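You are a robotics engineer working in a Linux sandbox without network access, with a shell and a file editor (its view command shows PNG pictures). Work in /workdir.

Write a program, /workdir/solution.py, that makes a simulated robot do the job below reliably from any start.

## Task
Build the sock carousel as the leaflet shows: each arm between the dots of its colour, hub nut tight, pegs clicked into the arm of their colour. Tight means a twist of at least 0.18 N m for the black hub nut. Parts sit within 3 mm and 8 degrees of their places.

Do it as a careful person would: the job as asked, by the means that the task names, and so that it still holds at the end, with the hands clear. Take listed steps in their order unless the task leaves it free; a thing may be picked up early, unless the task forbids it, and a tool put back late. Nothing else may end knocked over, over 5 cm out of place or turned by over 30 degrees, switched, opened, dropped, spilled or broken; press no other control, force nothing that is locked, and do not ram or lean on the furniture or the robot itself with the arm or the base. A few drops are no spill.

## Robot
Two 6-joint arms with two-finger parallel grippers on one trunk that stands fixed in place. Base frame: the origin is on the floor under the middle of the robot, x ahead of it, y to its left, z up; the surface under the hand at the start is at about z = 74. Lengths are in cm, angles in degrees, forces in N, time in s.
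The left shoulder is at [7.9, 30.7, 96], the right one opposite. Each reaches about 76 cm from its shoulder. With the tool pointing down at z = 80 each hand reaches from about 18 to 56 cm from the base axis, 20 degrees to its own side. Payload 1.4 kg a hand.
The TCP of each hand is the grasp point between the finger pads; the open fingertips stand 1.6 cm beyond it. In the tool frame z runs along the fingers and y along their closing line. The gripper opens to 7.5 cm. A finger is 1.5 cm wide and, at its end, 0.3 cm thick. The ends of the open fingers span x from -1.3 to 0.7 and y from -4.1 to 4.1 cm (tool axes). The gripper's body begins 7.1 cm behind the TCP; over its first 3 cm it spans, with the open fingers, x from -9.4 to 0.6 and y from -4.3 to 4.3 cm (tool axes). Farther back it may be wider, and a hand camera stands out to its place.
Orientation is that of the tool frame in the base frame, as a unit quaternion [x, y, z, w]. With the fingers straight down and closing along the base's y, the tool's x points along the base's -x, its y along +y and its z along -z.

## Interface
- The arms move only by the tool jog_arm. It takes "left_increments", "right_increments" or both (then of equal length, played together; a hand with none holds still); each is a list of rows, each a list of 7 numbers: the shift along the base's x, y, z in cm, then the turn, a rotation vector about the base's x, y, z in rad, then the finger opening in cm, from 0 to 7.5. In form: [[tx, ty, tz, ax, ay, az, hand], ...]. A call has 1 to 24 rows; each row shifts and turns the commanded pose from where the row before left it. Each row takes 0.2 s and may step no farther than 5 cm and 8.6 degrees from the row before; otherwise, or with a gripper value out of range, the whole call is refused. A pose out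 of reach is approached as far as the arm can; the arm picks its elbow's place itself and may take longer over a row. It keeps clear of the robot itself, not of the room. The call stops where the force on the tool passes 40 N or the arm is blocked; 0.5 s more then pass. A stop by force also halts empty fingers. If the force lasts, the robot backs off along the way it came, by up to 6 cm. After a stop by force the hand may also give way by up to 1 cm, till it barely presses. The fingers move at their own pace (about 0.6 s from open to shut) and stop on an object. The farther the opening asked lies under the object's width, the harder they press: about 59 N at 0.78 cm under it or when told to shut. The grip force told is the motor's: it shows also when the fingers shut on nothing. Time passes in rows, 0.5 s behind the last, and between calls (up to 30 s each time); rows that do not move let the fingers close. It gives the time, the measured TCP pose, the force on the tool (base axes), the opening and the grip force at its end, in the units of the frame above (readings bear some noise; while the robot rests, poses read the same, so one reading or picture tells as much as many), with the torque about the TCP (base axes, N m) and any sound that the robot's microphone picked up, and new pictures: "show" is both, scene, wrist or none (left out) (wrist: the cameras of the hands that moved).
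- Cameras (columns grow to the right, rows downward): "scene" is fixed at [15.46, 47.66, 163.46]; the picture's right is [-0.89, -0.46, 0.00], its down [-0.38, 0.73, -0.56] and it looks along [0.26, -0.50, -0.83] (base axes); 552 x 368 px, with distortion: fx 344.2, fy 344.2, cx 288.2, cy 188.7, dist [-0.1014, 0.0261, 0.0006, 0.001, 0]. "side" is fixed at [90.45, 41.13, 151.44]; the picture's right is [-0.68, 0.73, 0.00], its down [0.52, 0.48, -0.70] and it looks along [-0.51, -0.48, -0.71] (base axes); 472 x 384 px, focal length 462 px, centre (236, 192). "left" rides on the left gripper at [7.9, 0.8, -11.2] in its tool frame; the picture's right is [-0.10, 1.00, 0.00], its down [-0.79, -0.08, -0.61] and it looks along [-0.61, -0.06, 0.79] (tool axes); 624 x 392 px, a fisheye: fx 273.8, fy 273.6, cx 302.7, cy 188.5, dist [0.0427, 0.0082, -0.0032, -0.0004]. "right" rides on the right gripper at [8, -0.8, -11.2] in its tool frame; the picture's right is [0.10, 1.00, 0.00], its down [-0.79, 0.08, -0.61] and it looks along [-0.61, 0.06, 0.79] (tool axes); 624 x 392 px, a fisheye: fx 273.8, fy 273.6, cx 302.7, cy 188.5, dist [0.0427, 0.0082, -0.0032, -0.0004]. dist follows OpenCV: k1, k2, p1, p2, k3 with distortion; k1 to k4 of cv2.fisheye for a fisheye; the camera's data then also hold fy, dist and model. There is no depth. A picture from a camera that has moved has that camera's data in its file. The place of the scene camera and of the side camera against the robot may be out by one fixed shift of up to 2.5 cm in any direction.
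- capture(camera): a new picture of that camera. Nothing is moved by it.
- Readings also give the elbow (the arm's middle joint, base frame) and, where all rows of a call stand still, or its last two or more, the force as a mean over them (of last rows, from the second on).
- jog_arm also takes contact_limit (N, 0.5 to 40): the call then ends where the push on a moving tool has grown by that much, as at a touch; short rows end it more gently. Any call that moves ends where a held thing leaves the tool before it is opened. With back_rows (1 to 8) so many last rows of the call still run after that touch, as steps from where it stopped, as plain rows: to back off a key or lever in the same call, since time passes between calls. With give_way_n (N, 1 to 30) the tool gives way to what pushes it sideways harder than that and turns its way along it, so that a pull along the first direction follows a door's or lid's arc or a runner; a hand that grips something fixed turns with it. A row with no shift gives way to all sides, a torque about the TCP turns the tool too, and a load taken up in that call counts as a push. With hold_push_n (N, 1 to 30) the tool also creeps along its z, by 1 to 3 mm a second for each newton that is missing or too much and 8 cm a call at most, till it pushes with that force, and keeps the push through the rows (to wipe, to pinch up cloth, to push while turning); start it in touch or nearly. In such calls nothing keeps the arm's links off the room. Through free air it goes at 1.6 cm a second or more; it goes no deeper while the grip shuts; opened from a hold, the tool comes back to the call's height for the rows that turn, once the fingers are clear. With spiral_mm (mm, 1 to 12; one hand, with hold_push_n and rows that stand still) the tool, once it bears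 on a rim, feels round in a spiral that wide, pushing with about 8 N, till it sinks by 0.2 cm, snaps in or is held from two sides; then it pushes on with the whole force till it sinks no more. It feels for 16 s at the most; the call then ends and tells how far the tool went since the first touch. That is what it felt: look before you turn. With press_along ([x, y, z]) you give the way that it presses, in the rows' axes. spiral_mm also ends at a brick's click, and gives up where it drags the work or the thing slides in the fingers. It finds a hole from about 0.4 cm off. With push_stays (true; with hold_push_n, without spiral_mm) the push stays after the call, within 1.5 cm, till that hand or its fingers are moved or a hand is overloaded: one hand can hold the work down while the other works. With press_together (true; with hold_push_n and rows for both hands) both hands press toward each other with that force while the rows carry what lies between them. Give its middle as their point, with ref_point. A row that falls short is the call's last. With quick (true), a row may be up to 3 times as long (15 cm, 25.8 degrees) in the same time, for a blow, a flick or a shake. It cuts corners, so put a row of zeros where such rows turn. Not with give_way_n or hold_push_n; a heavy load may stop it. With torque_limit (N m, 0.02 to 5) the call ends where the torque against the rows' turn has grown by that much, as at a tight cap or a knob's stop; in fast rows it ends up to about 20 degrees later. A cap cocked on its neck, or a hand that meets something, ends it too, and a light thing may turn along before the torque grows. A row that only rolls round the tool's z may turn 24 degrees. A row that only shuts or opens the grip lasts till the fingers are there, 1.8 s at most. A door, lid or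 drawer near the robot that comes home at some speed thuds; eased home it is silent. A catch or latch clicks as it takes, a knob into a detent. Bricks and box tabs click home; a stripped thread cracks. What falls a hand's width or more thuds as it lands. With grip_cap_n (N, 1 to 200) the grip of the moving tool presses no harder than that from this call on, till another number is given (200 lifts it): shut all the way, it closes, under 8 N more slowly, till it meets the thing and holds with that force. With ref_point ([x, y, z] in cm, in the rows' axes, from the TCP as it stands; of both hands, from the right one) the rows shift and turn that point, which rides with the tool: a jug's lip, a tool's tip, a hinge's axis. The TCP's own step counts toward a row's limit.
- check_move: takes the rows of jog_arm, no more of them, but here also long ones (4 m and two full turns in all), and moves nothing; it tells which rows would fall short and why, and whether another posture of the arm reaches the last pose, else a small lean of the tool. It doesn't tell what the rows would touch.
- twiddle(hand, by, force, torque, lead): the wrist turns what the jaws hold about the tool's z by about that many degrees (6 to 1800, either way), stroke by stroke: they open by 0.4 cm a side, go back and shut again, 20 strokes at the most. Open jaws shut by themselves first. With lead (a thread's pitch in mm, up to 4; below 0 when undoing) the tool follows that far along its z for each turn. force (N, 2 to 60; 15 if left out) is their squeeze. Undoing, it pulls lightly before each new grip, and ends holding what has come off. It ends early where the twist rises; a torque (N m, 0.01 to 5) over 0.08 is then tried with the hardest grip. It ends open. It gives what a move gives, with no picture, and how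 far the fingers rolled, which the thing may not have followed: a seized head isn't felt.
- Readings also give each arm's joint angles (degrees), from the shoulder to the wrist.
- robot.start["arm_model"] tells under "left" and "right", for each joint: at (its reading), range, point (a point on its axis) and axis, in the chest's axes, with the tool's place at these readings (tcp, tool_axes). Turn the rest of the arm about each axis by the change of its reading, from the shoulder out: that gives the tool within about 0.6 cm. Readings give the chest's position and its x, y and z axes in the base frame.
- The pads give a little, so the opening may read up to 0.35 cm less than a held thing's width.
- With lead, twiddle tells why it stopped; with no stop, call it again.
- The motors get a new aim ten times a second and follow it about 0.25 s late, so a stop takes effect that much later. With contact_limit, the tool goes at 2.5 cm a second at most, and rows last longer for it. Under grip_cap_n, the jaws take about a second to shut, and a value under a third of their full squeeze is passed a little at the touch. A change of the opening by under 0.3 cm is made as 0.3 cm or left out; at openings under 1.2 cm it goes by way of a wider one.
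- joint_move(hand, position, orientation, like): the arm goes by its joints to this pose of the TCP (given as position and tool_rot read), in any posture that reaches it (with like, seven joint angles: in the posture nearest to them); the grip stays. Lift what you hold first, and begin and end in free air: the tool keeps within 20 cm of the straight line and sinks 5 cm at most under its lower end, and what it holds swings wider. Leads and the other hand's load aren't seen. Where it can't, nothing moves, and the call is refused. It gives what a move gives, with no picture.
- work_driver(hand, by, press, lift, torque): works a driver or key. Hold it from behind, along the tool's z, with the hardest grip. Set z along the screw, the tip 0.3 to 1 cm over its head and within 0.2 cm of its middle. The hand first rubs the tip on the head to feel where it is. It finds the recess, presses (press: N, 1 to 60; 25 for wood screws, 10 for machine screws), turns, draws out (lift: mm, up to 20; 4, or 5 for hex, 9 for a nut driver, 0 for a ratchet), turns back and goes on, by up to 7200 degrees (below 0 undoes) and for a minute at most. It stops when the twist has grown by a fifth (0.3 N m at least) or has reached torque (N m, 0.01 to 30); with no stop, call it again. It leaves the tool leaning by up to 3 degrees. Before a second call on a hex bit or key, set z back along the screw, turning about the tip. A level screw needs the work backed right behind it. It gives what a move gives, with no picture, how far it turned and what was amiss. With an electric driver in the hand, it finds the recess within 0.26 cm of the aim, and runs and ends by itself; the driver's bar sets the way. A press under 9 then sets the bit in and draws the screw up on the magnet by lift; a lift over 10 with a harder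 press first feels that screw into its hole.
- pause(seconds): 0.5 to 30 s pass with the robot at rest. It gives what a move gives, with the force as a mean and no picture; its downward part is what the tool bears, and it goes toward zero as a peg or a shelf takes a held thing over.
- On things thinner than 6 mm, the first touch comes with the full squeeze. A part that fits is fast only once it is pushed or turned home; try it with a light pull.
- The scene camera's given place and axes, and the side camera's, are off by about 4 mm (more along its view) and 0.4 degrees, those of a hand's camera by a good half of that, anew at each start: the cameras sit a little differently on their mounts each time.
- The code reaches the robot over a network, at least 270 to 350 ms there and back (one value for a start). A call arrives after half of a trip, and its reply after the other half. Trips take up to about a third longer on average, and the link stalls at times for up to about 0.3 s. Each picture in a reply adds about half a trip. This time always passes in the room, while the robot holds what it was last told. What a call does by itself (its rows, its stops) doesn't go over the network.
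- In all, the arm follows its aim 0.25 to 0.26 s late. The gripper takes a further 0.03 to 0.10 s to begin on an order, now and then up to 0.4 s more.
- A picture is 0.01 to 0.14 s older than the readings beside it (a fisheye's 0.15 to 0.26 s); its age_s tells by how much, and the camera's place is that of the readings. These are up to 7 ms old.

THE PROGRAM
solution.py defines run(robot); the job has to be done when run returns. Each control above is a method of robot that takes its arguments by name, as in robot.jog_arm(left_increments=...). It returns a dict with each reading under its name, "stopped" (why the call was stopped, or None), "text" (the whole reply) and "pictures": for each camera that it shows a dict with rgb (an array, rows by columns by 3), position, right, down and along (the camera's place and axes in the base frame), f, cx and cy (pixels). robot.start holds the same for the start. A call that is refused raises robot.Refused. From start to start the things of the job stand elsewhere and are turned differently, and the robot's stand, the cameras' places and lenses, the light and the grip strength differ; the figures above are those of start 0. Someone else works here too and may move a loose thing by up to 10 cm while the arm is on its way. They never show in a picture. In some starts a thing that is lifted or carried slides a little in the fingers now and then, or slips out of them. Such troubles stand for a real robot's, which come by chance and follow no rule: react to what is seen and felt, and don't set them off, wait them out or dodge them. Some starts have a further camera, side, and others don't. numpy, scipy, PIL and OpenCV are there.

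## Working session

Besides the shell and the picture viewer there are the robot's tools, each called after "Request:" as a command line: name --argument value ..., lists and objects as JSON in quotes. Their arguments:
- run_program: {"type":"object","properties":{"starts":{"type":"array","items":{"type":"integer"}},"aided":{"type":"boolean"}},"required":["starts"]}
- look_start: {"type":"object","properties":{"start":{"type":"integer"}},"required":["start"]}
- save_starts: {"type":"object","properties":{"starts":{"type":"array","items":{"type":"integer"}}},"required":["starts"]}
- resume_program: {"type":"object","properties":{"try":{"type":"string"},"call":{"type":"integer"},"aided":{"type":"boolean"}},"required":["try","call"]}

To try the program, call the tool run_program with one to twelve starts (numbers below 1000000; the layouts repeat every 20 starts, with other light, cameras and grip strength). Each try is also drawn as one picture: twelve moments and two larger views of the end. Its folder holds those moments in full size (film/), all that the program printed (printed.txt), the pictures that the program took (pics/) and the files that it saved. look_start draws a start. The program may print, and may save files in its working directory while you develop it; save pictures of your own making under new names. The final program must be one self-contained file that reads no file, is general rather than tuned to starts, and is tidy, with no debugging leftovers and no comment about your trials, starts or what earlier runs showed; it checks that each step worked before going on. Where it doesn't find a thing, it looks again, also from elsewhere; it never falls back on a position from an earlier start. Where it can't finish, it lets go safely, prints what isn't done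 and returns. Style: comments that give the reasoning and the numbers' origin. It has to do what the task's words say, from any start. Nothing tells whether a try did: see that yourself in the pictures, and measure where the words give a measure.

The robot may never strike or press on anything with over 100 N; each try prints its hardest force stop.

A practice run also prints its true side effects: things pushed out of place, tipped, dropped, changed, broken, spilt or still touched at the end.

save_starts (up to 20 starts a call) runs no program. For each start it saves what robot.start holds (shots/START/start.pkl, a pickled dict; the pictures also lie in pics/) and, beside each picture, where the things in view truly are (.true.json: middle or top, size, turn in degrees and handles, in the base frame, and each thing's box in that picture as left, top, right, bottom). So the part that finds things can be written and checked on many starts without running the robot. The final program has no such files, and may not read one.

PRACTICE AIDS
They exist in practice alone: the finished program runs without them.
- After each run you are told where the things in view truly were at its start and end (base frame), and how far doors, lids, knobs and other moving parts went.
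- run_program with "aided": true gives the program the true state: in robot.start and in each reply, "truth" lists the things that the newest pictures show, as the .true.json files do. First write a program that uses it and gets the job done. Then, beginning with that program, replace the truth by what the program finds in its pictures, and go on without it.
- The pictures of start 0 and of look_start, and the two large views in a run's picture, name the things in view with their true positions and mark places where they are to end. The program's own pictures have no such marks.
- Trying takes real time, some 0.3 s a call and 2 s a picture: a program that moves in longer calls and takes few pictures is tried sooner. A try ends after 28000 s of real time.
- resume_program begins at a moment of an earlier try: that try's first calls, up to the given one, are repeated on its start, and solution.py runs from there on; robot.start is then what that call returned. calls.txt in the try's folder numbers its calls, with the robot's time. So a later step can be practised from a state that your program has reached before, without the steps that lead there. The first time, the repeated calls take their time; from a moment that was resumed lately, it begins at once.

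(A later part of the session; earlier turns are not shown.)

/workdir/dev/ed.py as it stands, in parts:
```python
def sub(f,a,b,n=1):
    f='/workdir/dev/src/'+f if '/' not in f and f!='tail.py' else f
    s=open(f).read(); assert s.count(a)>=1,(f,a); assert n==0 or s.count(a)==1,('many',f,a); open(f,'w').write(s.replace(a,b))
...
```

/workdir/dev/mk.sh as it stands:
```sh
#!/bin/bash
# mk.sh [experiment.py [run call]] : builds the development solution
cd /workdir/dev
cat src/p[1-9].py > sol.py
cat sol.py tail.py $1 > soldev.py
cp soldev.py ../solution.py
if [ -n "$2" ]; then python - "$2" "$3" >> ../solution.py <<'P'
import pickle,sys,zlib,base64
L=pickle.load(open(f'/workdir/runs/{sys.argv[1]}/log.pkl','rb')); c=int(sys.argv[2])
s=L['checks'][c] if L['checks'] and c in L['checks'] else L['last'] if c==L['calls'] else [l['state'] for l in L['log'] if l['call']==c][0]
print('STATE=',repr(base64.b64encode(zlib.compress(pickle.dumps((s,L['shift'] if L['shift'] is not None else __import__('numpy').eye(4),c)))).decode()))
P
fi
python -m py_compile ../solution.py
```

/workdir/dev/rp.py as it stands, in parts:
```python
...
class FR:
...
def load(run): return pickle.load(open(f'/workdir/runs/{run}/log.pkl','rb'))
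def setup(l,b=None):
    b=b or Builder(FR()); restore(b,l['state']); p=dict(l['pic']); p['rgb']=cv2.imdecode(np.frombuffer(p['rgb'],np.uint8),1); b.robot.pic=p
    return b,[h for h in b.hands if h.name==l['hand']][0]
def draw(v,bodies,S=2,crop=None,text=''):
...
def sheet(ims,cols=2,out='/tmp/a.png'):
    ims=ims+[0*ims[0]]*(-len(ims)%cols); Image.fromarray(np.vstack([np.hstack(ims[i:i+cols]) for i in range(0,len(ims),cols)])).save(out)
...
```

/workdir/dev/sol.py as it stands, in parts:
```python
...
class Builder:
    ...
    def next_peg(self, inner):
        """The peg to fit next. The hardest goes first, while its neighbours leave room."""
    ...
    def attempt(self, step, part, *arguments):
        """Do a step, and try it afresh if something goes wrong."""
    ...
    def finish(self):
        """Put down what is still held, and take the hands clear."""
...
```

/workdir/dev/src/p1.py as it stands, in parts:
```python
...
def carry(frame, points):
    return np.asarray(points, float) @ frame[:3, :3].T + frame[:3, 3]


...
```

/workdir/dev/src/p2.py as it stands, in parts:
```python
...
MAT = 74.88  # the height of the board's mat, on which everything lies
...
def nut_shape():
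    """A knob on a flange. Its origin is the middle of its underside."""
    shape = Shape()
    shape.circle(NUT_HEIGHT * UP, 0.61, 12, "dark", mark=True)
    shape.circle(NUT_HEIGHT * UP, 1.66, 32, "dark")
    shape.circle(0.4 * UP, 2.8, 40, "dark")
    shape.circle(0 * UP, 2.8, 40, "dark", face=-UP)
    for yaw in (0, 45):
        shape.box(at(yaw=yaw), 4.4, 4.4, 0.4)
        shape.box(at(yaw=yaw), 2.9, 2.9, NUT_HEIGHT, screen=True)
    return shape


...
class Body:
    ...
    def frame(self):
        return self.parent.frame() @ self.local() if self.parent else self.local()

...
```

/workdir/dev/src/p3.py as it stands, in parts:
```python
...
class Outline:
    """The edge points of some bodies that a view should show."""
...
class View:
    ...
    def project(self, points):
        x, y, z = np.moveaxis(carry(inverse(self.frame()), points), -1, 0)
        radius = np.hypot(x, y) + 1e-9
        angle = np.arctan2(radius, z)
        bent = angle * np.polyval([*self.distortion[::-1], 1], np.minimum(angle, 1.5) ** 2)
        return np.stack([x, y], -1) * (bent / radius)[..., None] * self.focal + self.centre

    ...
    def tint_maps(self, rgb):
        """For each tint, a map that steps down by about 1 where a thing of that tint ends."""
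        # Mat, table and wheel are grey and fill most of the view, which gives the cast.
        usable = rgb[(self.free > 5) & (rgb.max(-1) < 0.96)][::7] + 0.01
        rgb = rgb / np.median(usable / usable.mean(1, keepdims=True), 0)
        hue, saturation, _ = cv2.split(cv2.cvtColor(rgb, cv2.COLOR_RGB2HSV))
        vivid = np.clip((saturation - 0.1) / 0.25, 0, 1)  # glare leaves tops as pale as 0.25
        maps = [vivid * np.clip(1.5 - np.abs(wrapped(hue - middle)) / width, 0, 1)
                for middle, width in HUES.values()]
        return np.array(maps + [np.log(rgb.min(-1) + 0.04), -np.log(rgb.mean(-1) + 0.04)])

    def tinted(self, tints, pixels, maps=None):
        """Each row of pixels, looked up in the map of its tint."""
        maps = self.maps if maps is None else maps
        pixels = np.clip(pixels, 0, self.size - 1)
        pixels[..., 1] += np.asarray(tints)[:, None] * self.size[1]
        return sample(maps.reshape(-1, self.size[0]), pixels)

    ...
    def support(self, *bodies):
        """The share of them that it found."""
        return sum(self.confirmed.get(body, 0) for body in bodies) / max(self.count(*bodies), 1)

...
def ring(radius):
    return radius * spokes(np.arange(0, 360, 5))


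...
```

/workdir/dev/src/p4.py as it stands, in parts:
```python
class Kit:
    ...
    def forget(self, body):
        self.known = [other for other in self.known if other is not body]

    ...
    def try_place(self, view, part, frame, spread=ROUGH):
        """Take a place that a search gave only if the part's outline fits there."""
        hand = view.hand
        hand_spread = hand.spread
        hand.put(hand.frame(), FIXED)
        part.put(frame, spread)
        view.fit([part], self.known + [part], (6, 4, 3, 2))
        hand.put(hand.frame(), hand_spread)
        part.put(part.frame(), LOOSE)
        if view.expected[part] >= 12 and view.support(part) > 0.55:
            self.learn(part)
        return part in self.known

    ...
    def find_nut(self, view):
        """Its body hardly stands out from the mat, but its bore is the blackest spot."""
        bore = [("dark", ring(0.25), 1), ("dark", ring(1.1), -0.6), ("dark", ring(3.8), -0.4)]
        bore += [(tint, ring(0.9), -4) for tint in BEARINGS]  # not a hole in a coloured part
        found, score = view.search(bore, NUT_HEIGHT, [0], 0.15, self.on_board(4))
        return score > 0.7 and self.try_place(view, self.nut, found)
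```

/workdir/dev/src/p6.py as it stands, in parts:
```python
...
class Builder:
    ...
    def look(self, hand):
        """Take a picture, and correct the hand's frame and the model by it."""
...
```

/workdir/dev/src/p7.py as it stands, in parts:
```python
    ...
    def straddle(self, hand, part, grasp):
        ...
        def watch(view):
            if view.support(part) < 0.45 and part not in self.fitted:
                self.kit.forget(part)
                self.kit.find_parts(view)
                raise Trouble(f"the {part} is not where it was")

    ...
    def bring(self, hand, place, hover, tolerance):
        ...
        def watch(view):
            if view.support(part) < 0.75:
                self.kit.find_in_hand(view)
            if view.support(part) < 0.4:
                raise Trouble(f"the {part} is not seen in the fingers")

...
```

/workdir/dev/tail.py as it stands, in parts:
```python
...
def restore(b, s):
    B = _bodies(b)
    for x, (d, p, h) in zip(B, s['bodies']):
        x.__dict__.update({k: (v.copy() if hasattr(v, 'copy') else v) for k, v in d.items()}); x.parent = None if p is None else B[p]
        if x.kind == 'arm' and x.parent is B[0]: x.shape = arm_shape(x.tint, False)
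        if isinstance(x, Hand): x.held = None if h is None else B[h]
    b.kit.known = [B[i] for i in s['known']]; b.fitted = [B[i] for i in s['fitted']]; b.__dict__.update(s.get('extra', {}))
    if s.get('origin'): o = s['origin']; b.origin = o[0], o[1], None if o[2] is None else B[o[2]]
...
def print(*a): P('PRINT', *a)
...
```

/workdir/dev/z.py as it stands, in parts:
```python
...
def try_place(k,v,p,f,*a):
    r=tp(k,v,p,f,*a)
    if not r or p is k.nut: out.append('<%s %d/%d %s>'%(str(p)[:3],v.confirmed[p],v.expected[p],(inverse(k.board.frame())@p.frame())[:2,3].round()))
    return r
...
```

```bash
cd /workdir/dev; cat > z2.py <<'E'
from rp import *
ims=[]
for run,ns in (('016_start4',(2,3)),('016_start9',(2,3)),('016_start5',(1,2,3))):
  L=load(run); b1=Builder(FR()); restore(b1,L['last']); N=b1.kit.nut.frame()
  for l in L['log']:
    if l['n'] not in ns or l['n']==1: continue
    b,h=setup(l); k=b.kit; k.forget(k.nut); v=b.look(h); k.try_place(v,k.nut,N); p=v.project(carry(k.nut.frame(),[0,0,1]))
    o=Outline(v,[k.nut],k.known); 
    if len(o.points):
        pr=v.tinted(o.tint,o.pixels[:,None]+np.array([-2,2.])[:,None]*o.normals[:,None]); print(run,l['n'],v.confirmed[k.nut],v.expected[k.nut],np.percentile(pr[:,0]-pr[:,1],[20,40,60,80]))
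    x,y=np.clip(p,50,[574,342]).astype(int); ims.append(draw(v,[k.nut],4,(x-50,y-50,x+50,y+50)))
sheet(ims,3)
E
python z2.py
```

```text
016_start4 2 21 63 [0.09 0.19 0.25 0.4 ]
016_start4 3 2 14 [0.04 0.14 0.24 0.26]
016_start9 2 37 61 [0.21 0.31 0.37 0.56]
016_start5 2 12 63 [-0.01  0.07  0.18  0.32]
016_start5 3 6 25 [0.12 0.21 0.27 0.3 ]
```

View /tmp/a.png

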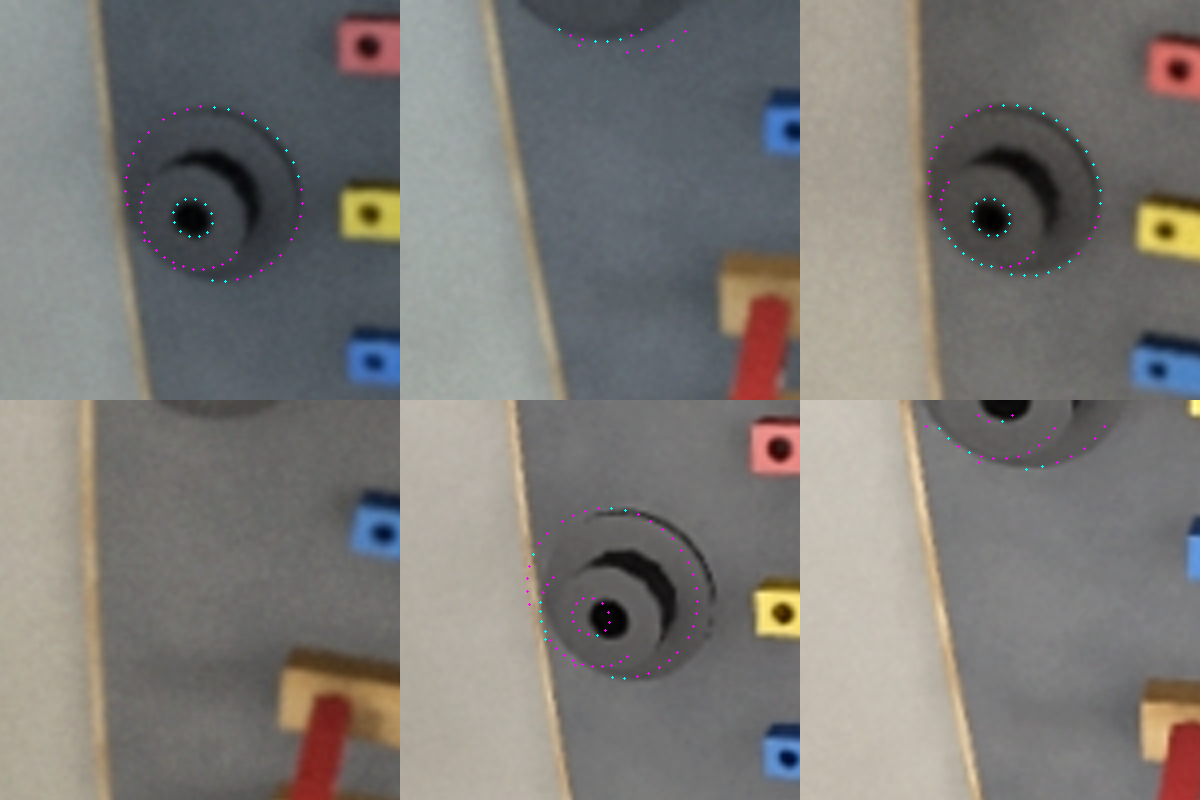

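```bash
cd /workdir/dev; python - <<'E'
from ed import *
sub('p2.py','''    """A knob on a flange. Its origin is the middle of its underside."""''','''    """A knob on a flange. Its origin is the middle of its underside. Glare can make its
    faces as light as the mat, so the bore gets a good share of the points."""''')
sub('p2.py','0.61, 12','0.61, 24'); sub('p2.py','1.66, 32','1.66, 20'); sub('p2.py','2.8, 40','2.8, 28',0)
sub('p3.py','-np.log(rgb.mean(-1) + 0.04)])','-1.5 * np.log(rgb.mean(-1) + 0.04)])')
sub('p4.py','score > 0.7 and','score > 1.05 and'); sub('p4.py','ring(0.9), -4)','ring(0.9), -6)')
sub('p4.py','view.support(part) > 0.55','view.support(part) > (0.4 if part is self.nut else 0.55)')
sub('p7.py','view.support(part) < 0.45 and','view.support(part) < 0.38 and')
sub('p7.py','if view.support(part) < 0.4:','if view.support(part) < 0.35:')
E
./mk.sh; python z.py 016_start4,016_start5,016_start9; cat > z2.py <<'E'
from rp import *
for run in ('020_start5','022_start5'):
  out=[]
  for l in load(run)['log'][:22]:
    b,h=setup(l); k=b.kit
    try: v=b.look(h); out.append('%d:%d/%d %.2f'%(l['n'],v.confirmed[k.nut],v.expected[k.nut],k.nut.frame()[2,3]-MAT))
    except Trouble: out.append('lost')
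  print(*out,sep=' | ')
E
python z2.py
```

```text
016_start4 | r B1(24/25) 0.91 | r 0.98 <nut 38/60 [ -7. -35.]> | r 0.96 | l B1(39/39) 0.96 | l 0.90 | l 0.95 [] 5s
016_start5 | r B1(49/49) 0.89 <gre 0/0 [-2. 25.]> <ora 0/0 [-12.  25.]> <pur 0/0 [-7. 25.]> <nut 50/56 [ -6. -36.]> | r 0.82 <gre 0/0 [-2. 25.]> <ora 0/0 [-11.  23.]> <pur 0/0 [-7. 24.]> | r 0.95 | l B1(28/31) 0.90 | l 0.91 | l 0.97 [] 6s
016_start9 | r B1(31/31) 0.86 <yel 0/0 [17. 47.]> | r 0.98 <nut 45/56 [ -7. -35.]> | r 0.96 | l B1(38/38) 0.96 | l 0.92 | l 0.96 [] 5s
1:51/54 0.00 | 2:51/54 0.00 | 3:50/53 0.00 | 4:54/54 0.00 | 5:46/47 0.00 | 6:42/46 7.95 | 7:45/47 4.87 | 8:44/47 4.85 | 9:41/47 3.20 | 10:44/54 3.22 | 11:39/56 3.23 | 12:39/53 3.21 | 13:44/53 3.21 | 14:35/45 3.21 | 15:38/46 3.12 | 16:50/54 3.10 | 17:40/56 3.13 | 18:36/53 3.11 | 19:31/46 3.13 | 20:37/45 3.01 | 21:50/55 3.03 | 22:40/56 3.05
1:32/57 2.30 | 2:35/53 2.29 | 3:32/53 2.28 | 4:36/46 2.30 | 5:31/46 2.22 | 6:38/55 2.20 | 7:34/57 2.22 | 8:33/54 2.19 | 9:36/53 2.19 | 10:26/45 2.19 | 11:28/46 2.13 | 12:34/55 2.11 | 13:36/57 2.12 | 14:33/53 2.13 | 15:30/54 2.11 | 16:33/46 2.12 | 17:21/34 2.09 | 18:29/41 2.04 | 19:35/57 2.05 | 20:26/43 2.05 | 21:30/35 2.04 | lost
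```

```bash
cd /workdir/dev; cat > x3.py <<'E'
def EXPERIMENT(b):
    for inner in [True] * 3:
        b.attempt(b.fit_peg, b.next_peg(inner), inner)
    b.finish()
E
./mk.sh x3.py 016_start5 157; cat > lg.sh <<'E'
#!/bin/bash
# lg.sh run : compact log
grep -v "route\|stroke \[" /workdir/runs/$1/log.txt | sed 's/corr \[[^]]*\]//; s/off \[0. 0. 0. 0. 0. 0.\]//; s/ q \[.*//; s/  */ /g; s/\[ /[/g' | cut -c1-${2:-190}
E
chmod +x lg.sh
```

```text
(no output)
```

Request:
resume_program --try "016_start5" --call 157 --aided true

```text
start 5: the program ran to its end; ended at 419 s after 48 calls; force stops 0; side effects: none; picture: runs/024_start5/film.png
truly, at the start (base frame, cm): red carousel arm middle [37.5, -21.0, 75.6], turned -90.0 degrees; orange carousel arm middle [37.5, 29.0, 75.6], turned -90.0 degrees; yellow carousel arm middle [42.5, -21.0, 75.6], turned -90.0 degrees; green carousel arm middle [47.5, 29.0, 75.6], turned -90.0 degrees; blue carousel arm middle [47.5, -21.0, 75.6], turned -90.0 degrees; purple carousel arm middle [42.5, 29.0, 75.6], turned -90.0 degrees; red swivel peg middle [60.0, 24.5, 78.7], turned 0.0 degrees; red swivel peg middle [54.0, -26.9, 78.7], turned 0.0 degrees; orange swivel peg middle [54.0, 29.7, 78.7], turned 0.0 degrees; orange swivel peg middle [54.0, -16.5, 78.7], turned 0.0 degrees; yellow swivel peg middle [60.0, -26.9, 78.7], turned 0.0 degrees; yellow swivel peg middle [60.0, 29.7, 78.7], turned 0.0 degrees; green swivel peg middle [60.0, -16.5, 78.7], turned 0.0 degrees; green swivel peg middle [54.0, 34.9, 78.7], turned 0.0 degrees; blue swivel peg middle [54.0, -21.7, 78.7], turned 0.0 degrees; blue swivel peg middle [54.0, 24.5, 78.7], turned 0.0 degrees
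truly, at the end (base frame, cm): red carousel arm middle [48.9, -3.9, 76.4], turned -90.0 degrees; orange carousel arm middle [55.7, -0.1, 76.4], turned -30.0 degrees; yellow carousel arm middle [65.0, -26.2, 76.0], turned -160.0 degrees; green carousel arm middle [48.9, 11.8, 76.4], turned -90.0 degrees; blue carousel arm middle [42.0, 7.9, 76.4], turned -30.0 degrees; purple carousel arm middle [42.0, 0.0, 76.4], turned 30.0 degrees; red swivel peg middle [60.0, 24.5, 78.7], turned 0.0 degrees; red swivel peg middle [54.0, -26.9, 78.7], turned 0.0 degrees; orange swivel peg middle [54.0, 29.7, 78.7], turned 0.0 degrees; orange swivel peg middle [54.0, -16.5, 78.7], turned 0.0 degrees; yellow swivel peg middle [62.5, -27.0, 80.4], turned -12.0 degrees; yellow swivel peg middle [60.0, 29.7, 78.7], turned 0.0 degrees; green swivel peg middle [60.0, -16.5, 78.7], turned 0.0 degrees; green swivel peg middle [54.0, 34.9, 78.7], turned 0.0 degrees; blue swivel peg middle [54.0, -21.7, 78.7], turned 0.0 degrees; blue swivel peg middle [54.0, 24.5, 78.7], turned 0.0 degrees
```

```bash
cd /workdir/dev; ./lg.sh 024_start5 210 | head -70
```

```text
[157 0.0] ==== STEP yellow peg True
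[157 0.0] pick right yellow peg lean 35 [4.07 42.8 89.46 9.95 -2.01 -3.14]
[160 316.1] look1 r sup 0.90 wheel [48.77 5.33] 0.1 21/34 yellow peg 32/38 off [-0. -0. 0. -0.25 -0.39 -3.84] true [60.0, -26.9, 78.7] yaw 0.0 tilt 0 est-true [-0.04 0.01 -0. ] -3.9
[162 320.3] look2 r sup 0.87 wheel [48.77 5.33] 0.1 8/11 yellow peg 32/34 off [-0. -0.02 0. -0.04 -0.95 -8.44] true [60.0, -26.9, 78.7] yaw 0.0 tilt 0 est-true [-0.07 -0.03 -0. ] -8.5
[164 324.4] look3 r sup 0.93 wheel [48.77 5.33] 0.1 0/0 yellow peg 34/37 off [0. -0.05 0. -0.34 -1.06 -13.62] true [60.0, -26.9, 78.7] yaw 0.0 tilt 0 est-true [-0.07 -0.04 -0. ] -13.7
[164 324.4] settled [0.01 -0.16 0.15 -0.07 0.6 5.08]
[166 330.3] width 1.1
[167 330.3] look4 r sup 0.89 wheel [48.77 5.33] 0.1 0/0 yellow peg 7/7 true [60.0, -27.0, 78.7] yaw -8.0 tilt 1 est-true [-0.07 0.08 -0. ] -5.7
[170 337.7] look5 r sup 0.87 wheel [48.74 5.45] -0.2 99/106 yellow peg 12/18 off [0.05 -0.07 -0. -0.18 -0.28 1.73] true [53.4, 6.3, 84.0] yaw 50.0 tilt 1 est-true [-0.16 -0.01 0.28] -3.5
[170 337.7] in_hand 12 -> 19 21 [0.25 0.01 -0.03 -1.46 -3.25 -0.91]
[172 342.0] look6 r sup 0.94 wheel [48.76 5.45] -0.2 117/123 yellow peg 15/18 off [0.1 0.04 0.01 0.17 -0.67 -0.42] true [53.5, 7.0, 80.8] yaw 47.0 tilt 4 est-true [-0.35 -0.18 0.15] -2.4
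[175 349.5] look7 r sup 0.92 wheel [48.76 5.43] -0.2 99/110 yellow peg 11/13 off [-0.04 0.07 -0.03 0.15 -0.36 -0.26] true [54.0, 6.9, 80.6] yaw 47.0 tilt 4 est-true [-0.36 -0.28 0.13] -2.1
[181 367.3] look8 r sup 0.93 wheel [49. 5.61] -0.2 113/120 yellow peg 12/16 off [-0.01 0.05 -0.01 0.12 -0.13 0.05] true [54.1, 7.1, 81.0] yaw 47.0 tilt 3 est-true [-0.38 -0.26 0.15] -2.2
[183 371.4] look9 r sup 0.86 wheel [49.01 5.65] -0.2 113/122 yellow peg 15/20 off [-0.04 0.04 -0.04 0.13 -0.63 -0.34] true [54.0, 7.5, 81.6] yaw 46.0 tilt 3 est-true [-0.34 -0.27 0.17] -2.5
[183 371.4] PRINT the right hand cannot reach its aim
[183 371.4] ==== STEP yellow peg True
[183 371.4] PRINT no way to take the yellow peg to its place
[183 371.4] PUT BACK yellow peg
[185 377.4] look10 r sup 0.93 wheel [49.01 5.65] -0.2 3/3 yellow peg 13/19 off [0.02 0.11 0.02 0.38 0.14 0.7 ] true [60.3, -26.1, 83.7] yaw -10.0 tilt 3 est-true [-0.88 0.12 0.04] -1.6
[185 377.4] in_hand 13 -> 13 19 [-0. -0. -0. 0.02 0.03 0.09]
[187 381.6] look11 r sup 0.87 wheel [49.01 5.65] -0.2 0/0 yellow peg 7/19 off [-0.04 0.08 0. 0.19 0.1 -1.24] true [60.7, -27.3, 80.8] yaw -13.0 tilt 1 est-true [-0.52 0.07 0.1 ] -3.0
[187 381.6] in_hand 7 -> 6 19 [-0.01 -0. 0. -0.27 -0.02 -0.27]
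[187 381.6] PRINT the yellow peg is not seen in the fingers
[187 381.6] ==== STEP yellow peg True
[189 387.7] look12 r sup 0.83 wheel [48.79 5.39] -0.1 101/106 yellow peg 8/19 off [-0.01 0.06 0. 0.25 0.08 -0.11] true [54.0, 7.2, 84.3] yaw 33.0 tilt 2 est-true [-0.44 -0.25 0.19] -2.1
[189 387.7] in_hand 8 -> 8 19 [0. -0. 0. -0.01 -0.01 -0. ]
[191 392.0] look13 r sup 0.87 wheel [48.78 5.34] -0.2 104/113 yellow peg 2/11 off [0.01 0. 0.01 0.02 0.11 -0.01] true [53.7, 6.9, 80.3] yaw 32.0 tilt 4 est-true [-0.43 -0.38 0.22] -2.0
[191 392.0] in_hand 2 -> 2 11 [-0. -0. -0. 0. 0. -0.01]
[191 392.0] PRINT the yellow peg is not seen in the fingers
[191 392.0] PUT BACK yellow peg
[193 398.3] look14 r sup 0.89 wheel [48.78 5.34] -0.2 0/0 yellow peg 7/20 off [0.01 0.12 0.02 0.59 0.22 0.43] true [60.1, -26.3, 84.0] yaw -11.0 tilt 2 est-true [-0.73 0.08 0.11] -1.6
[193 398.3] in_hand 7 -> 11 29 [1.8 -0.05 -0.18 2.13 6.76 0.73]
[195 402.5] look15 r sup 0.88 wheel [48.78 5.34] -0.2 0/0 yellow peg 11/18 off [0.02 -0.04 -0. 0.48 0.05 0.86] true [61.3, -27.6, 81.1] yaw -11.0 tilt 5 est-true [-1.66 0.26 -0.89] -1.5
[195 402.5] in_hand 11 -> 11 18 [-0. -0. 0. -0.01 0. -0.03]
[197 406.6] look16 r sup 0.89 wheel [48.78 5.34] -0.2 0/0 yellow peg 15/28 off [-0.08 -0.07 -0.02 0.65 0.52 2.55] true [61.6, -27.1, 81.2] yaw -12.0 tilt 5 est-true [-1.64 0.23 -0.88] -0.1
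[197 406.6] in_hand 15 -> 12 29 [0. 0.01 -0. 1.07 -0.01 1.05]
[197 406.6] settled [0.03 0.06 0.02 0.14 0.13 0.03]
[200 411.9] width 3.19
[201 413.5] ==== STEP yellow peg True
[201 413.5] pick right yellow peg lean 35 [6.25 44.16 87.81 10.84 -12.08 -15.68]
[203 415.6] look17 r sup 0.87 wheel [48.78 5.34] -0.2 0/0 yellow peg 13/35 off [0. 0.01 0. -2.44 0.14 0.28] true [62.5, -27.0, 80.4] yaw -12.0 tilt 5 est-true [-2.51 0.21 -1.7 ] -1.3
[203 415.6] PRINT the yellow peg is not where it was
[203 415.6] ==== STEP yellow peg True
[203 415.6] pick right yellow peg lean 35 [3.96 43.86 87.48 10.94 -2.46 -2.93]
[205 418.5] look18 r sup 0.82 wheel [48.78 5.34] -0.2 21/27 yellow peg 9/38 off [0. -0.01 0. 1.42 0.17 1.95] true [62.5, -27.0, 80.4] yaw -12.0 tilt 5 est-true [-2.5 0.01 -1.7 ] 13.9
[205 418.5] PRINT the yellow peg is not where it was
[205 418.5] PRINT Traceback (most recent call last):
 File "solution.py", line 1640, in run
 EXPERIMENT(b)
 ~~~~~~~~~~^^^
 File "solution.py", line 1648, in EXPERIMENT
 b.attempt(b.fit_peg, b.next_peg(inner), inner)
 ~~~~~~~~~^^^^^^^^^^^^^^^^^^^^^^^^^^^^^^^^^^^^^
 File "solution.py", line 1513, in attempt
 raise trouble
 File "solution.py", line 1509, in attempt
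 return step(part, *arguments)
 File "solution.py", line 1589, in w
 r = f(s, *a, **k)
 File "solution.py", line 1459, in fit_peg
 hand, place = self.take(peg, arm, self.sockets(peg.tint, inner))
 ~~~~~~~~~^^^^^^^^^^^^^^^^^^^^^^^^^^^^^^^^^^^^^^^^^
 File "solution.py", line 1293, in take
 self.pick(hand, part, grasp)
 ~~~~~~~~~^^^^^^^^^^^^^^^^^^^
 File "solution.py", line 1589, in w
 r = f(s, *a, **k)
 File "solution.py", line 1271, in pick
 self.straddle(hand, part, grasp)
 ~~~~~~~~~~~~~^^^^^^^^^^^^^^^^^^^
```

```bash
cd /workdir/dev; wc -l src/*.py tail.py rp.py mk.sh lg.sh x3.py; cat src/p1.py src/p2.py
```

```text
  154 src/p1.py
  218 src/p2.py
  266 src/p3.py
  161 src/p4.py
  223 src/p5.py
  196 src/p6.py
  325 src/p7.py
  102 tail.py
   36 rp.py
   14 mk.sh
    3 lg.sh
    4 x3.py
 1702 total
"""Builds the sock carousel: six arms, the hub nut, six inner pegs, six outer pegs.

The arms' readings are off by centimetres while the parts fit within a millimetre or
two, so every fine move is steered by the camera of the working hand. A model of the
kit is fitted to the edges in each picture, which tells where the hand, the wheel and
the held part lie against one another.

Lengths are in cm and angles in degrees. A frame is a 4 x 4 matrix. Sizes of the kit
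and of the gripper are measured from pictures.
"""
import itertools
import math

import cv2
import numpy as np
from scipy.optimize import linear_sum_assignment
from scipy.spatial.transform import Rotation


class Trouble(Exception):
    """A step did not work out."""


class Lost(Trouble):
    """A hand's picture does not fit the model."""

    def __init__(self, hand):
        super().__init__(f"the {hand}'s picture does not fit the model")
        self.hand = hand


# ------------------------------------------------------------------------- frames

UP = np.array([0.0, 0.0, 1.0])
DOWN = np.diag([-1.0, 1.0, -1.0, 1.0])  # the tool pointing down, closing along y


def turn(axis, angle):
    """The frame turned about x (0), y (1) or z (2)."""
    cos, sin = math.cos(math.radians(angle)), math.sin(math.radians(angle))
    i, j = (axis + 1) % 3, (axis + 2) % 3
    frame = np.eye(4)
    frame[i, i], frame[i, j], frame[j, i], frame[j, j] = cos, -sin, sin, cos
    return frame


def at(x=0.0, y=0.0, z=0.0, yaw=0.0):
    frame = turn(2, yaw)
    frame[:3, 3] = x, y, z
    return frame


def pointing(yaw, lean):
    """The tool pointing down, its fingers leaning forward in the direction yaw."""
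    return turn(2, yaw) @ turn(1, -lean) @ DOWN


def inverse(frame):
    return np.linalg.inv(frame)


def carry(frame, points):
    return np.asarray(points, float) @ frame[:3, :3].T + frame[:3, 3]


def screw(twist):
    """The frame for a shift and a rotation vector."""
    frame = at(*twist[:3])
    frame[:3, :3] = Rotation.from_rotvec(twist[3:], degrees=True).as_matrix()
    return frame


def gap(start, end):
    """The shift and the rotation vector that take one frame to another."""
    rotation = Rotation.from_matrix(end[:3, :3] @ start[:3, :3].T)
    return np.r_[end[:3, 3] - start[:3, 3], rotation.as_rotvec(degrees=True)]


def nudged(frame, twist):
    """A frame shifted, and turned about its own origin, in the outer axes."""
    moved = screw(twist) @ at(*-frame[:3, 3]) @ frame
    return at(*frame[:3, 3]) @ moved


def heading(frame):
    return math.degrees(math.atan2(frame[1, 0], frame[0, 0]))


def wrapped(angle):
    return (angle + 180) % 360 - 180


def spokes(angles):
    """Level unit vectors at these angles."""
    angles = np.radians(angles)
    return np.stack([np.cos(angles), np.sin(angles), 0 * angles], -1)


# --------------------------------------------------------------------- kinematics

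# The joints from robot.start["arm_model"]: pan, shoulder, elbow, and the wrist's pitch,
# side and roll. Each has its offset from the one before, its axis and its zero.
CHAIN = [((0, 0, 0), 2, 0), ((2, 0, 0), 1, 0), ((0, 0, 26.4), 1, -90),
         ((24.5, 0, 6), 1, -90), ((0, 0, -7.4), 0, 0), ((0, 0, 0), 2, 0)]
WRIST_TO_TOOL = DOWN @ at(4.4, 0, 16.63)
UPPER_ARM, FOREARM = 26.4, math.hypot(24.5, 6)
STRAIGHT = math.degrees(math.atan2(6, 24.5))  # the elbow's angle at full stretch
# The joints' ranges, less room for the friction and push offsets.
LOWEST = np.array([-100, -60, 30, -82, -80, -108])
HIGHEST = np.array([100, 110, 162, 82, 80, 108])


def joint_frames(joints):
    frames = [np.eye(4)]
    for (offset, axis, zero), angle in zip(CHAIN, joints):
        frames.append(frames[-1] @ at(*offset) @ turn(axis, angle + zero))
    return frames[1:]


def tool_at(joints):
    """The tool's frame, seen from the arm's root."""
    return joint_frames(joints)[-1] @ WRIST_TO_TOOL


def joints_for(tool):
    """The elbow-up joint angles for a tool frame, or None if it is too far."""
    wrist = tool @ inverse(WRIST_TO_TOOL)
    pan = math.degrees(math.atan2(wrist[1, 3], wrist[0, 3]))
    wrist = turn(2, -pan) @ wrist
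    pitch = math.atan2(wrist[0, 2], wrist[2, 2])
    side = -math.asin(max(-1.0, min(1.0, wrist[1, 2])))
    roll = math.atan2(wrist[1, 0], wrist[1, 1])
    out = wrist[0, 3] - 2 + 7.4 * math.sin(pitch)
    up = wrist[2, 3] + 7.4 * math.cos(pitch)
    span = math.hypot(out, up)
    if not 5 < span < UPPER_ARM + FOREARM:
        return None
    rise = math.acos((span ** 2 + UPPER_ARM ** 2 - FOREARM ** 2) / (2 * span * UPPER_ARM))
    bend = math.acos((span ** 2 - UPPER_ARM ** 2 - FOREARM ** 2) / (2 * UPPER_ARM * FOREARM))
    shoulder = math.degrees(math.atan2(out, up) - rise)
    elbow = math.degrees(bend) + STRAIGHT
    return np.array([pan, shoulder, elbow, math.degrees(pitch) - shoulder - elbow + 180,
                     math.degrees(side), math.degrees(roll)])


def jacobian(joints):
    """The tool's shift (cm) and turn (degrees) for a degree of each joint."""
    frames = joint_frames(joints)
    tool = (frames[-1] @ WRIST_TO_TOOL)[:3, 3]
    axes = np.array([frame[:3, link[1]] for frame, link in zip(frames, CHAIN)])
    levers = tool - np.array([frame[:3, 3] for frame in frames])
    return np.vstack([np.radians(np.cross(axes, levers)).T, axes.T])


# ------------------------------------------------------------------------ the kit

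MAT = 74.88  # the height of the board's mat, on which everything lies
# Each colour's hue, and how far from it a hue still counts as that colour.
HUES = {"red": (0, 14), "orange": (25, 11), "yellow": (50, 12), "green": (125, 40),
        "blue": (215, 25), "purple": (275, 30), "wood": (34, 14)}
TINTS = [*HUES, "white", "dark"]
LOOKALIKES = [{"wood", "orange"}, {"wood", "yellow"}]
# Where each colour's pair of dots lies round the wheel.
BEARINGS = {"green": 90, "yellow": 30, "orange": -30, "red": -90, "purple": -150, "blue": 150}

RIM_TOP, PIN_TOP, STUD_TOP = 0.81, 1.82, 4.3  # over the mat
RIM_PIN, HUB_PIN = 13.2, 2.6  # from the wheel's middle
ARM_HEIGHT, COLLAR_TOP, HOLE, SOCKET = 1.2, 1.5, 5.3, 2.5
NUT_HEIGHT, PITCH = 2.0, 0.2
NUT_START, NUT_SEAT = 3.21, RIM_TOP + ARM_HEIGHT  # its underside, over the mat
TIGHT = 0.42  # N m: the 0.18 asked for, and room for the error of the motors' reading
PEG_FOOT = 0.5  # a latched peg's foot, over the underside of its arm
RACKS = list(itertools.product((5.0, 11.0), (-25.7, 25.7)))  # on the board
RACK_PITCH, RACKED_FOOT = 5.2, 0.22


class Shape:
    """Edges to look for in pictures, and boxes that hide things or can be hit.

    An edge point has a place, a tangent, the normals of its two faces, a tint and a
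    flag. It shows as an outline where just one of the faces looks at the camera.
    """

    def __init__(self):
        self.edges = np.zeros((0, 14))
        self.boxes, self.halves, self.screens = np.zeros((0, 4, 4)), np.zeros((0, 3)), []

    def add(self, points, tangent, first, second, tint, mark=False):
        columns = np.broadcast_arrays(points, tangent, first, second)
        labels = np.tile([TINTS.index(tint), mark], (len(points), 1))
        self.edges = np.vstack([self.edges, np.hstack([*columns, labels])])

    def line(self, start, end, first, second, tint, step, mark=False):
        length = np.linalg.norm(end - start)
        count = max(round(length / step), 1)
        tangent = (end - start) / length
        along = 0.1 + (np.arange(count) + 0.5) / count * (length - 0.2)  # not at corners
        self.add(start + np.outer(along, tangent), tangent, first, second, tint, mark)

    def circle(self, middle, radius, count, tint, face=UP, facing=1, mark=False):
        """The edge of a level disc, or of a hole (facing -1); a mark always shows."""
        out = spokes((np.arange(count) + 0.5) * 360 / count)
        self.add(middle + radius * out, np.cross(UP, out), face, facing * out, tint, mark)

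    def prism(self, corners, rise, tint, step):
        """A convex polygon, counterclockwise about rise, swept along rise."""
        corners, rise = np.array(corners, float), np.array(rise, float)
        axis = rise / np.linalg.norm(rise)
        following = np.roll(corners, -1, 0)
        sides = np.cross(following - corners, axis)
        sides /= np.linalg.norm(sides, axis=1)[:, None]
        for i, (start, end) in enumerate(zip(corners, following)):
            self.line(start, end, -axis, sides[i], tint, step)
            self.line(start + rise, end + rise, axis, sides[i], tint, step)
            self.line(start, start + rise, sides[i - 1], sides[i], tint, step)

    def box(self, foot, length, width, height, screen=False):
        """A box that stands on the frame foot. A screen hides its own shape's edges too."""
        self.screens.append(screen)
        self.boxes = np.concatenate([self.boxes, [foot @ at(z=height / 2)]])
        self.halves = np.vstack([self.halves, np.array([length, width, height]) / 2])


def rectangle(length, width):
    return np.array([[1, 1, 0], [-1, 1, 0], [-1, -1, 0], [1, -1, 0]]) * [length / 2, width / 2, 0]


def board_shape():
    shape = Shape()
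    corners = rectangle(29.25, 77.3)
    for start, end, out in zip(corners, np.roll(corners, -1, 0), spokes([90, 180, 270, 0])):
        shape.line(start, end, UP, out, "dark", 1.5, mark=True)
    shape.box(at(z=-5), 200, 200, 5)
    return shape


def rack_shape():
    shape = Shape()
    shape.prism(rectangle(2.38, 13.55), 1.2 * UP, "wood", 1.0)
    shape.box(at(), 2.4, 13.6, 1.2)
    return shape


def wheel_shape():
    shape = Shape()
    shape.circle(RIM_TOP * UP, 14.18, 144, "white")
    shape.circle(RIM_TOP * UP, 12.41, 120, "white", facing=-1)
    shape.circle(0.76 * UP, 3.58, 36, "white")
    for bearing, side in itertools.product((60, 180, 300), (90, -90)):
        along, out = spokes([bearing, bearing + side])
        start = 0.58 * out + 0.47 * UP
        shape.line(start + 4.2 * along, start + 11.5 * along, UP, out, "white", 0.7)
    for colour, bearing in BEARINGS.items():
        for side in (1.62, -1.62):
            dot = carry(turn(2, bearing), [RIM_PIN, side, RIM_TOP])
            shape.circle(dot, 0.58, 8, colour, mark=True)
        for radius in (HUB_PIN, RIM_PIN):
            shape.box(turn(2, bearing) @ at(radius), 0.5, 0.5, PIN_TOP)
    for bearing in range(0, 360, 30):
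        shape.box(turn(2, bearing) @ at(13.3), 1.8, 7.2, RIM_TOP)
    shape.box(at(), 6.4, 6.4, RIM_TOP)
    shape.box(at(), 1.0, 1.0, STUD_TOP)
    return shape


def arm_shape(colour, open_holes=True):
    """Its origin is the middle of its underside. Its pin holes are dark till pins fill them."""
    shape = Shape()
    shape.prism(rectangle(12.2, 1.38), ARM_HEIGHT * UP, colour, 0.4)
    x, z = shape.edges[:, 0], shape.edges[:, 2]
    by_collar = (np.abs(np.abs(x) - SOCKET) < 1.1) & (z > 1)  # collars break the outline
    shape.edges = shape.edges[~by_collar]
    shape.box(at(), 12.2, 1.4, ARM_HEIGHT)
    for end in (1, -1):
        shape.box(at(end * SOCKET), 1.2, 1.2, COLLAR_TOP)
        if open_holes:
            shape.circle([end * HOLE, 0, ARM_HEIGHT], 0.36, 10, "dark", mark=True)
    return shape


def peg_shape(colour):
    """Its origin is the tip of its foot; its flat faces look along y."""
    shape = Shape()
    half = [(0.98, 1.6), (0.6, 6.4), (0.3, 7.2)]
    profile = [(-x, -0.55, z) for x, z in half] + [(x, -0.55, z) for x, z in half[::-1]]
    shape.prism(profile, (0, 1.1, 0), colour, 0.3)
    x, z = shape.edges[:, 0], shape.edges[:, 2]
    shape.edges = shape.edges[(z > 1.65) | (np.abs(x) > 0.95)]  # it is open between the legs
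    shape.box(at(z=1.65), 1.7, 1.1, 5.55)
    shape.box(at(z=0.9), 1.1, 1.1, 0.75)
    return shape


def nut_shape():
    """A knob on a flange. Its origin is the middle of its underside. Glare can make its
    faces as light as the mat, so the bore gets a good share of the points."""
    shape = Shape()
    shape.circle(NUT_HEIGHT * UP, 0.61, 24, "dark", mark=True)
    shape.circle(NUT_HEIGHT * UP, 1.66, 20, "dark")
    shape.circle(0.4 * UP, 2.8, 28, "dark")
    shape.circle(0 * UP, 2.8, 28, "dark", face=-UP)
    for yaw in (0, 45):
        shape.box(at(yaw=yaw), 4.4, 4.4, 0.4)
        shape.box(at(yaw=yaw), 2.9, 2.9, NUT_HEIGHT, screen=True)
    return shape


def slack(shift=(0, 0, 0), tilt=(0, 0, 0), pivot=(0, 0, 0)):
    """How far a body is likely to lie from its anchor: shifts, and turns about a pivot."""
    spread = np.diag([*shift, *tilt]).astype(float)
    spread[:3, 3:] = np.radians(np.cross(pivot, spread[3:, 3:])).T
    return spread


FIXED = slack()
LOOSE = slack((0.3, 0.3, 0), (0, 0, 2))  # may have been brushed since it was last seen
ROUGH = slack((0.7, 0.7, 0), (0, 0, 6))  # just found by a search on a coarse grid
UPRIGHT = slack((0.04, 0.04, 0), (1.5, 1.5, 12))  # a peg standing in a hole
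PINNED = slack((0.07, 0.07, 0), (0, 0, 0.7))  # an arm has a millimetre's play on its pins
WANDER = slack((1, 1, 1), (2, 2, 2))  # a hand, from where it is believed to be
THREADED = slack((0.04, 0.04, 0.15))  # the nut on the stud


class Body:
    """A thing in the scene. It lies near an anchor that is fixed to its parent."""

    def __init__(self, kind, tint, shape):
        self.kind, self.tint, self.shape = kind, tint, shape
        self.put(at(), FIXED)

    def __str__(self):
        return f"{self.tint} {self.kind}" if self.tint in BEARINGS else self.kind

    def put(self, anchor, spread, parent=None):
        self.anchor, self.spread, self.parent = anchor, spread, parent
        self.offset = np.zeros(6)  # from the anchor, in units of the spread

    def local(self):
        return self.anchor @ screw(self.spread @ self.offset)

    def frame(self):
        return self.parent.frame() @ self.local() if self.parent else self.local()

    def lineage(self):
        return [self] + (self.parent.lineage() if self.parent else [])


class Boxes:
    """The boxes of some bodies, as they lie now."""

    def __init__(self, bodies):
        frames = np.concatenate([body.frame() @ body.shape.boxes for body in bodies])
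        self.middles, self.axes = frames[:, :3, 3], frames[:, :3, :3]
        self.halves = np.vstack([body.shape.halves for body in bodies])
        self.screens = np.concatenate([body.shape.screens for body in bodies])
        self.owners = np.repeat(range(len(bodies)), [len(body.shape.boxes) for body in bodies])

    def distance(self, points):
        """From each point to the nearest box."""
        inside = (points[None] - self.middles[:, None]) @ self.axes
        beyond = np.maximum(np.abs(inside) - self.halves[:, None], 0)
        return np.sqrt((beyond ** 2).sum(-1).min(0))

    def hits(self, eye, rays, margin):
        """How far along each unit ray it enters each box; infinite where it misses."""
        start = (eye - self.middles)[:, None] @ self.axes
        slope = rays @ self.axes + 1e-9
        width = (self.halves[:, None] + margin) / np.abs(slope)
        enter, leave = (-start / slope - width).max(-1), (-start / slope + width).min(-1)
        return np.where((enter < leave) & (enter > 0), enter, np.inf).T
```

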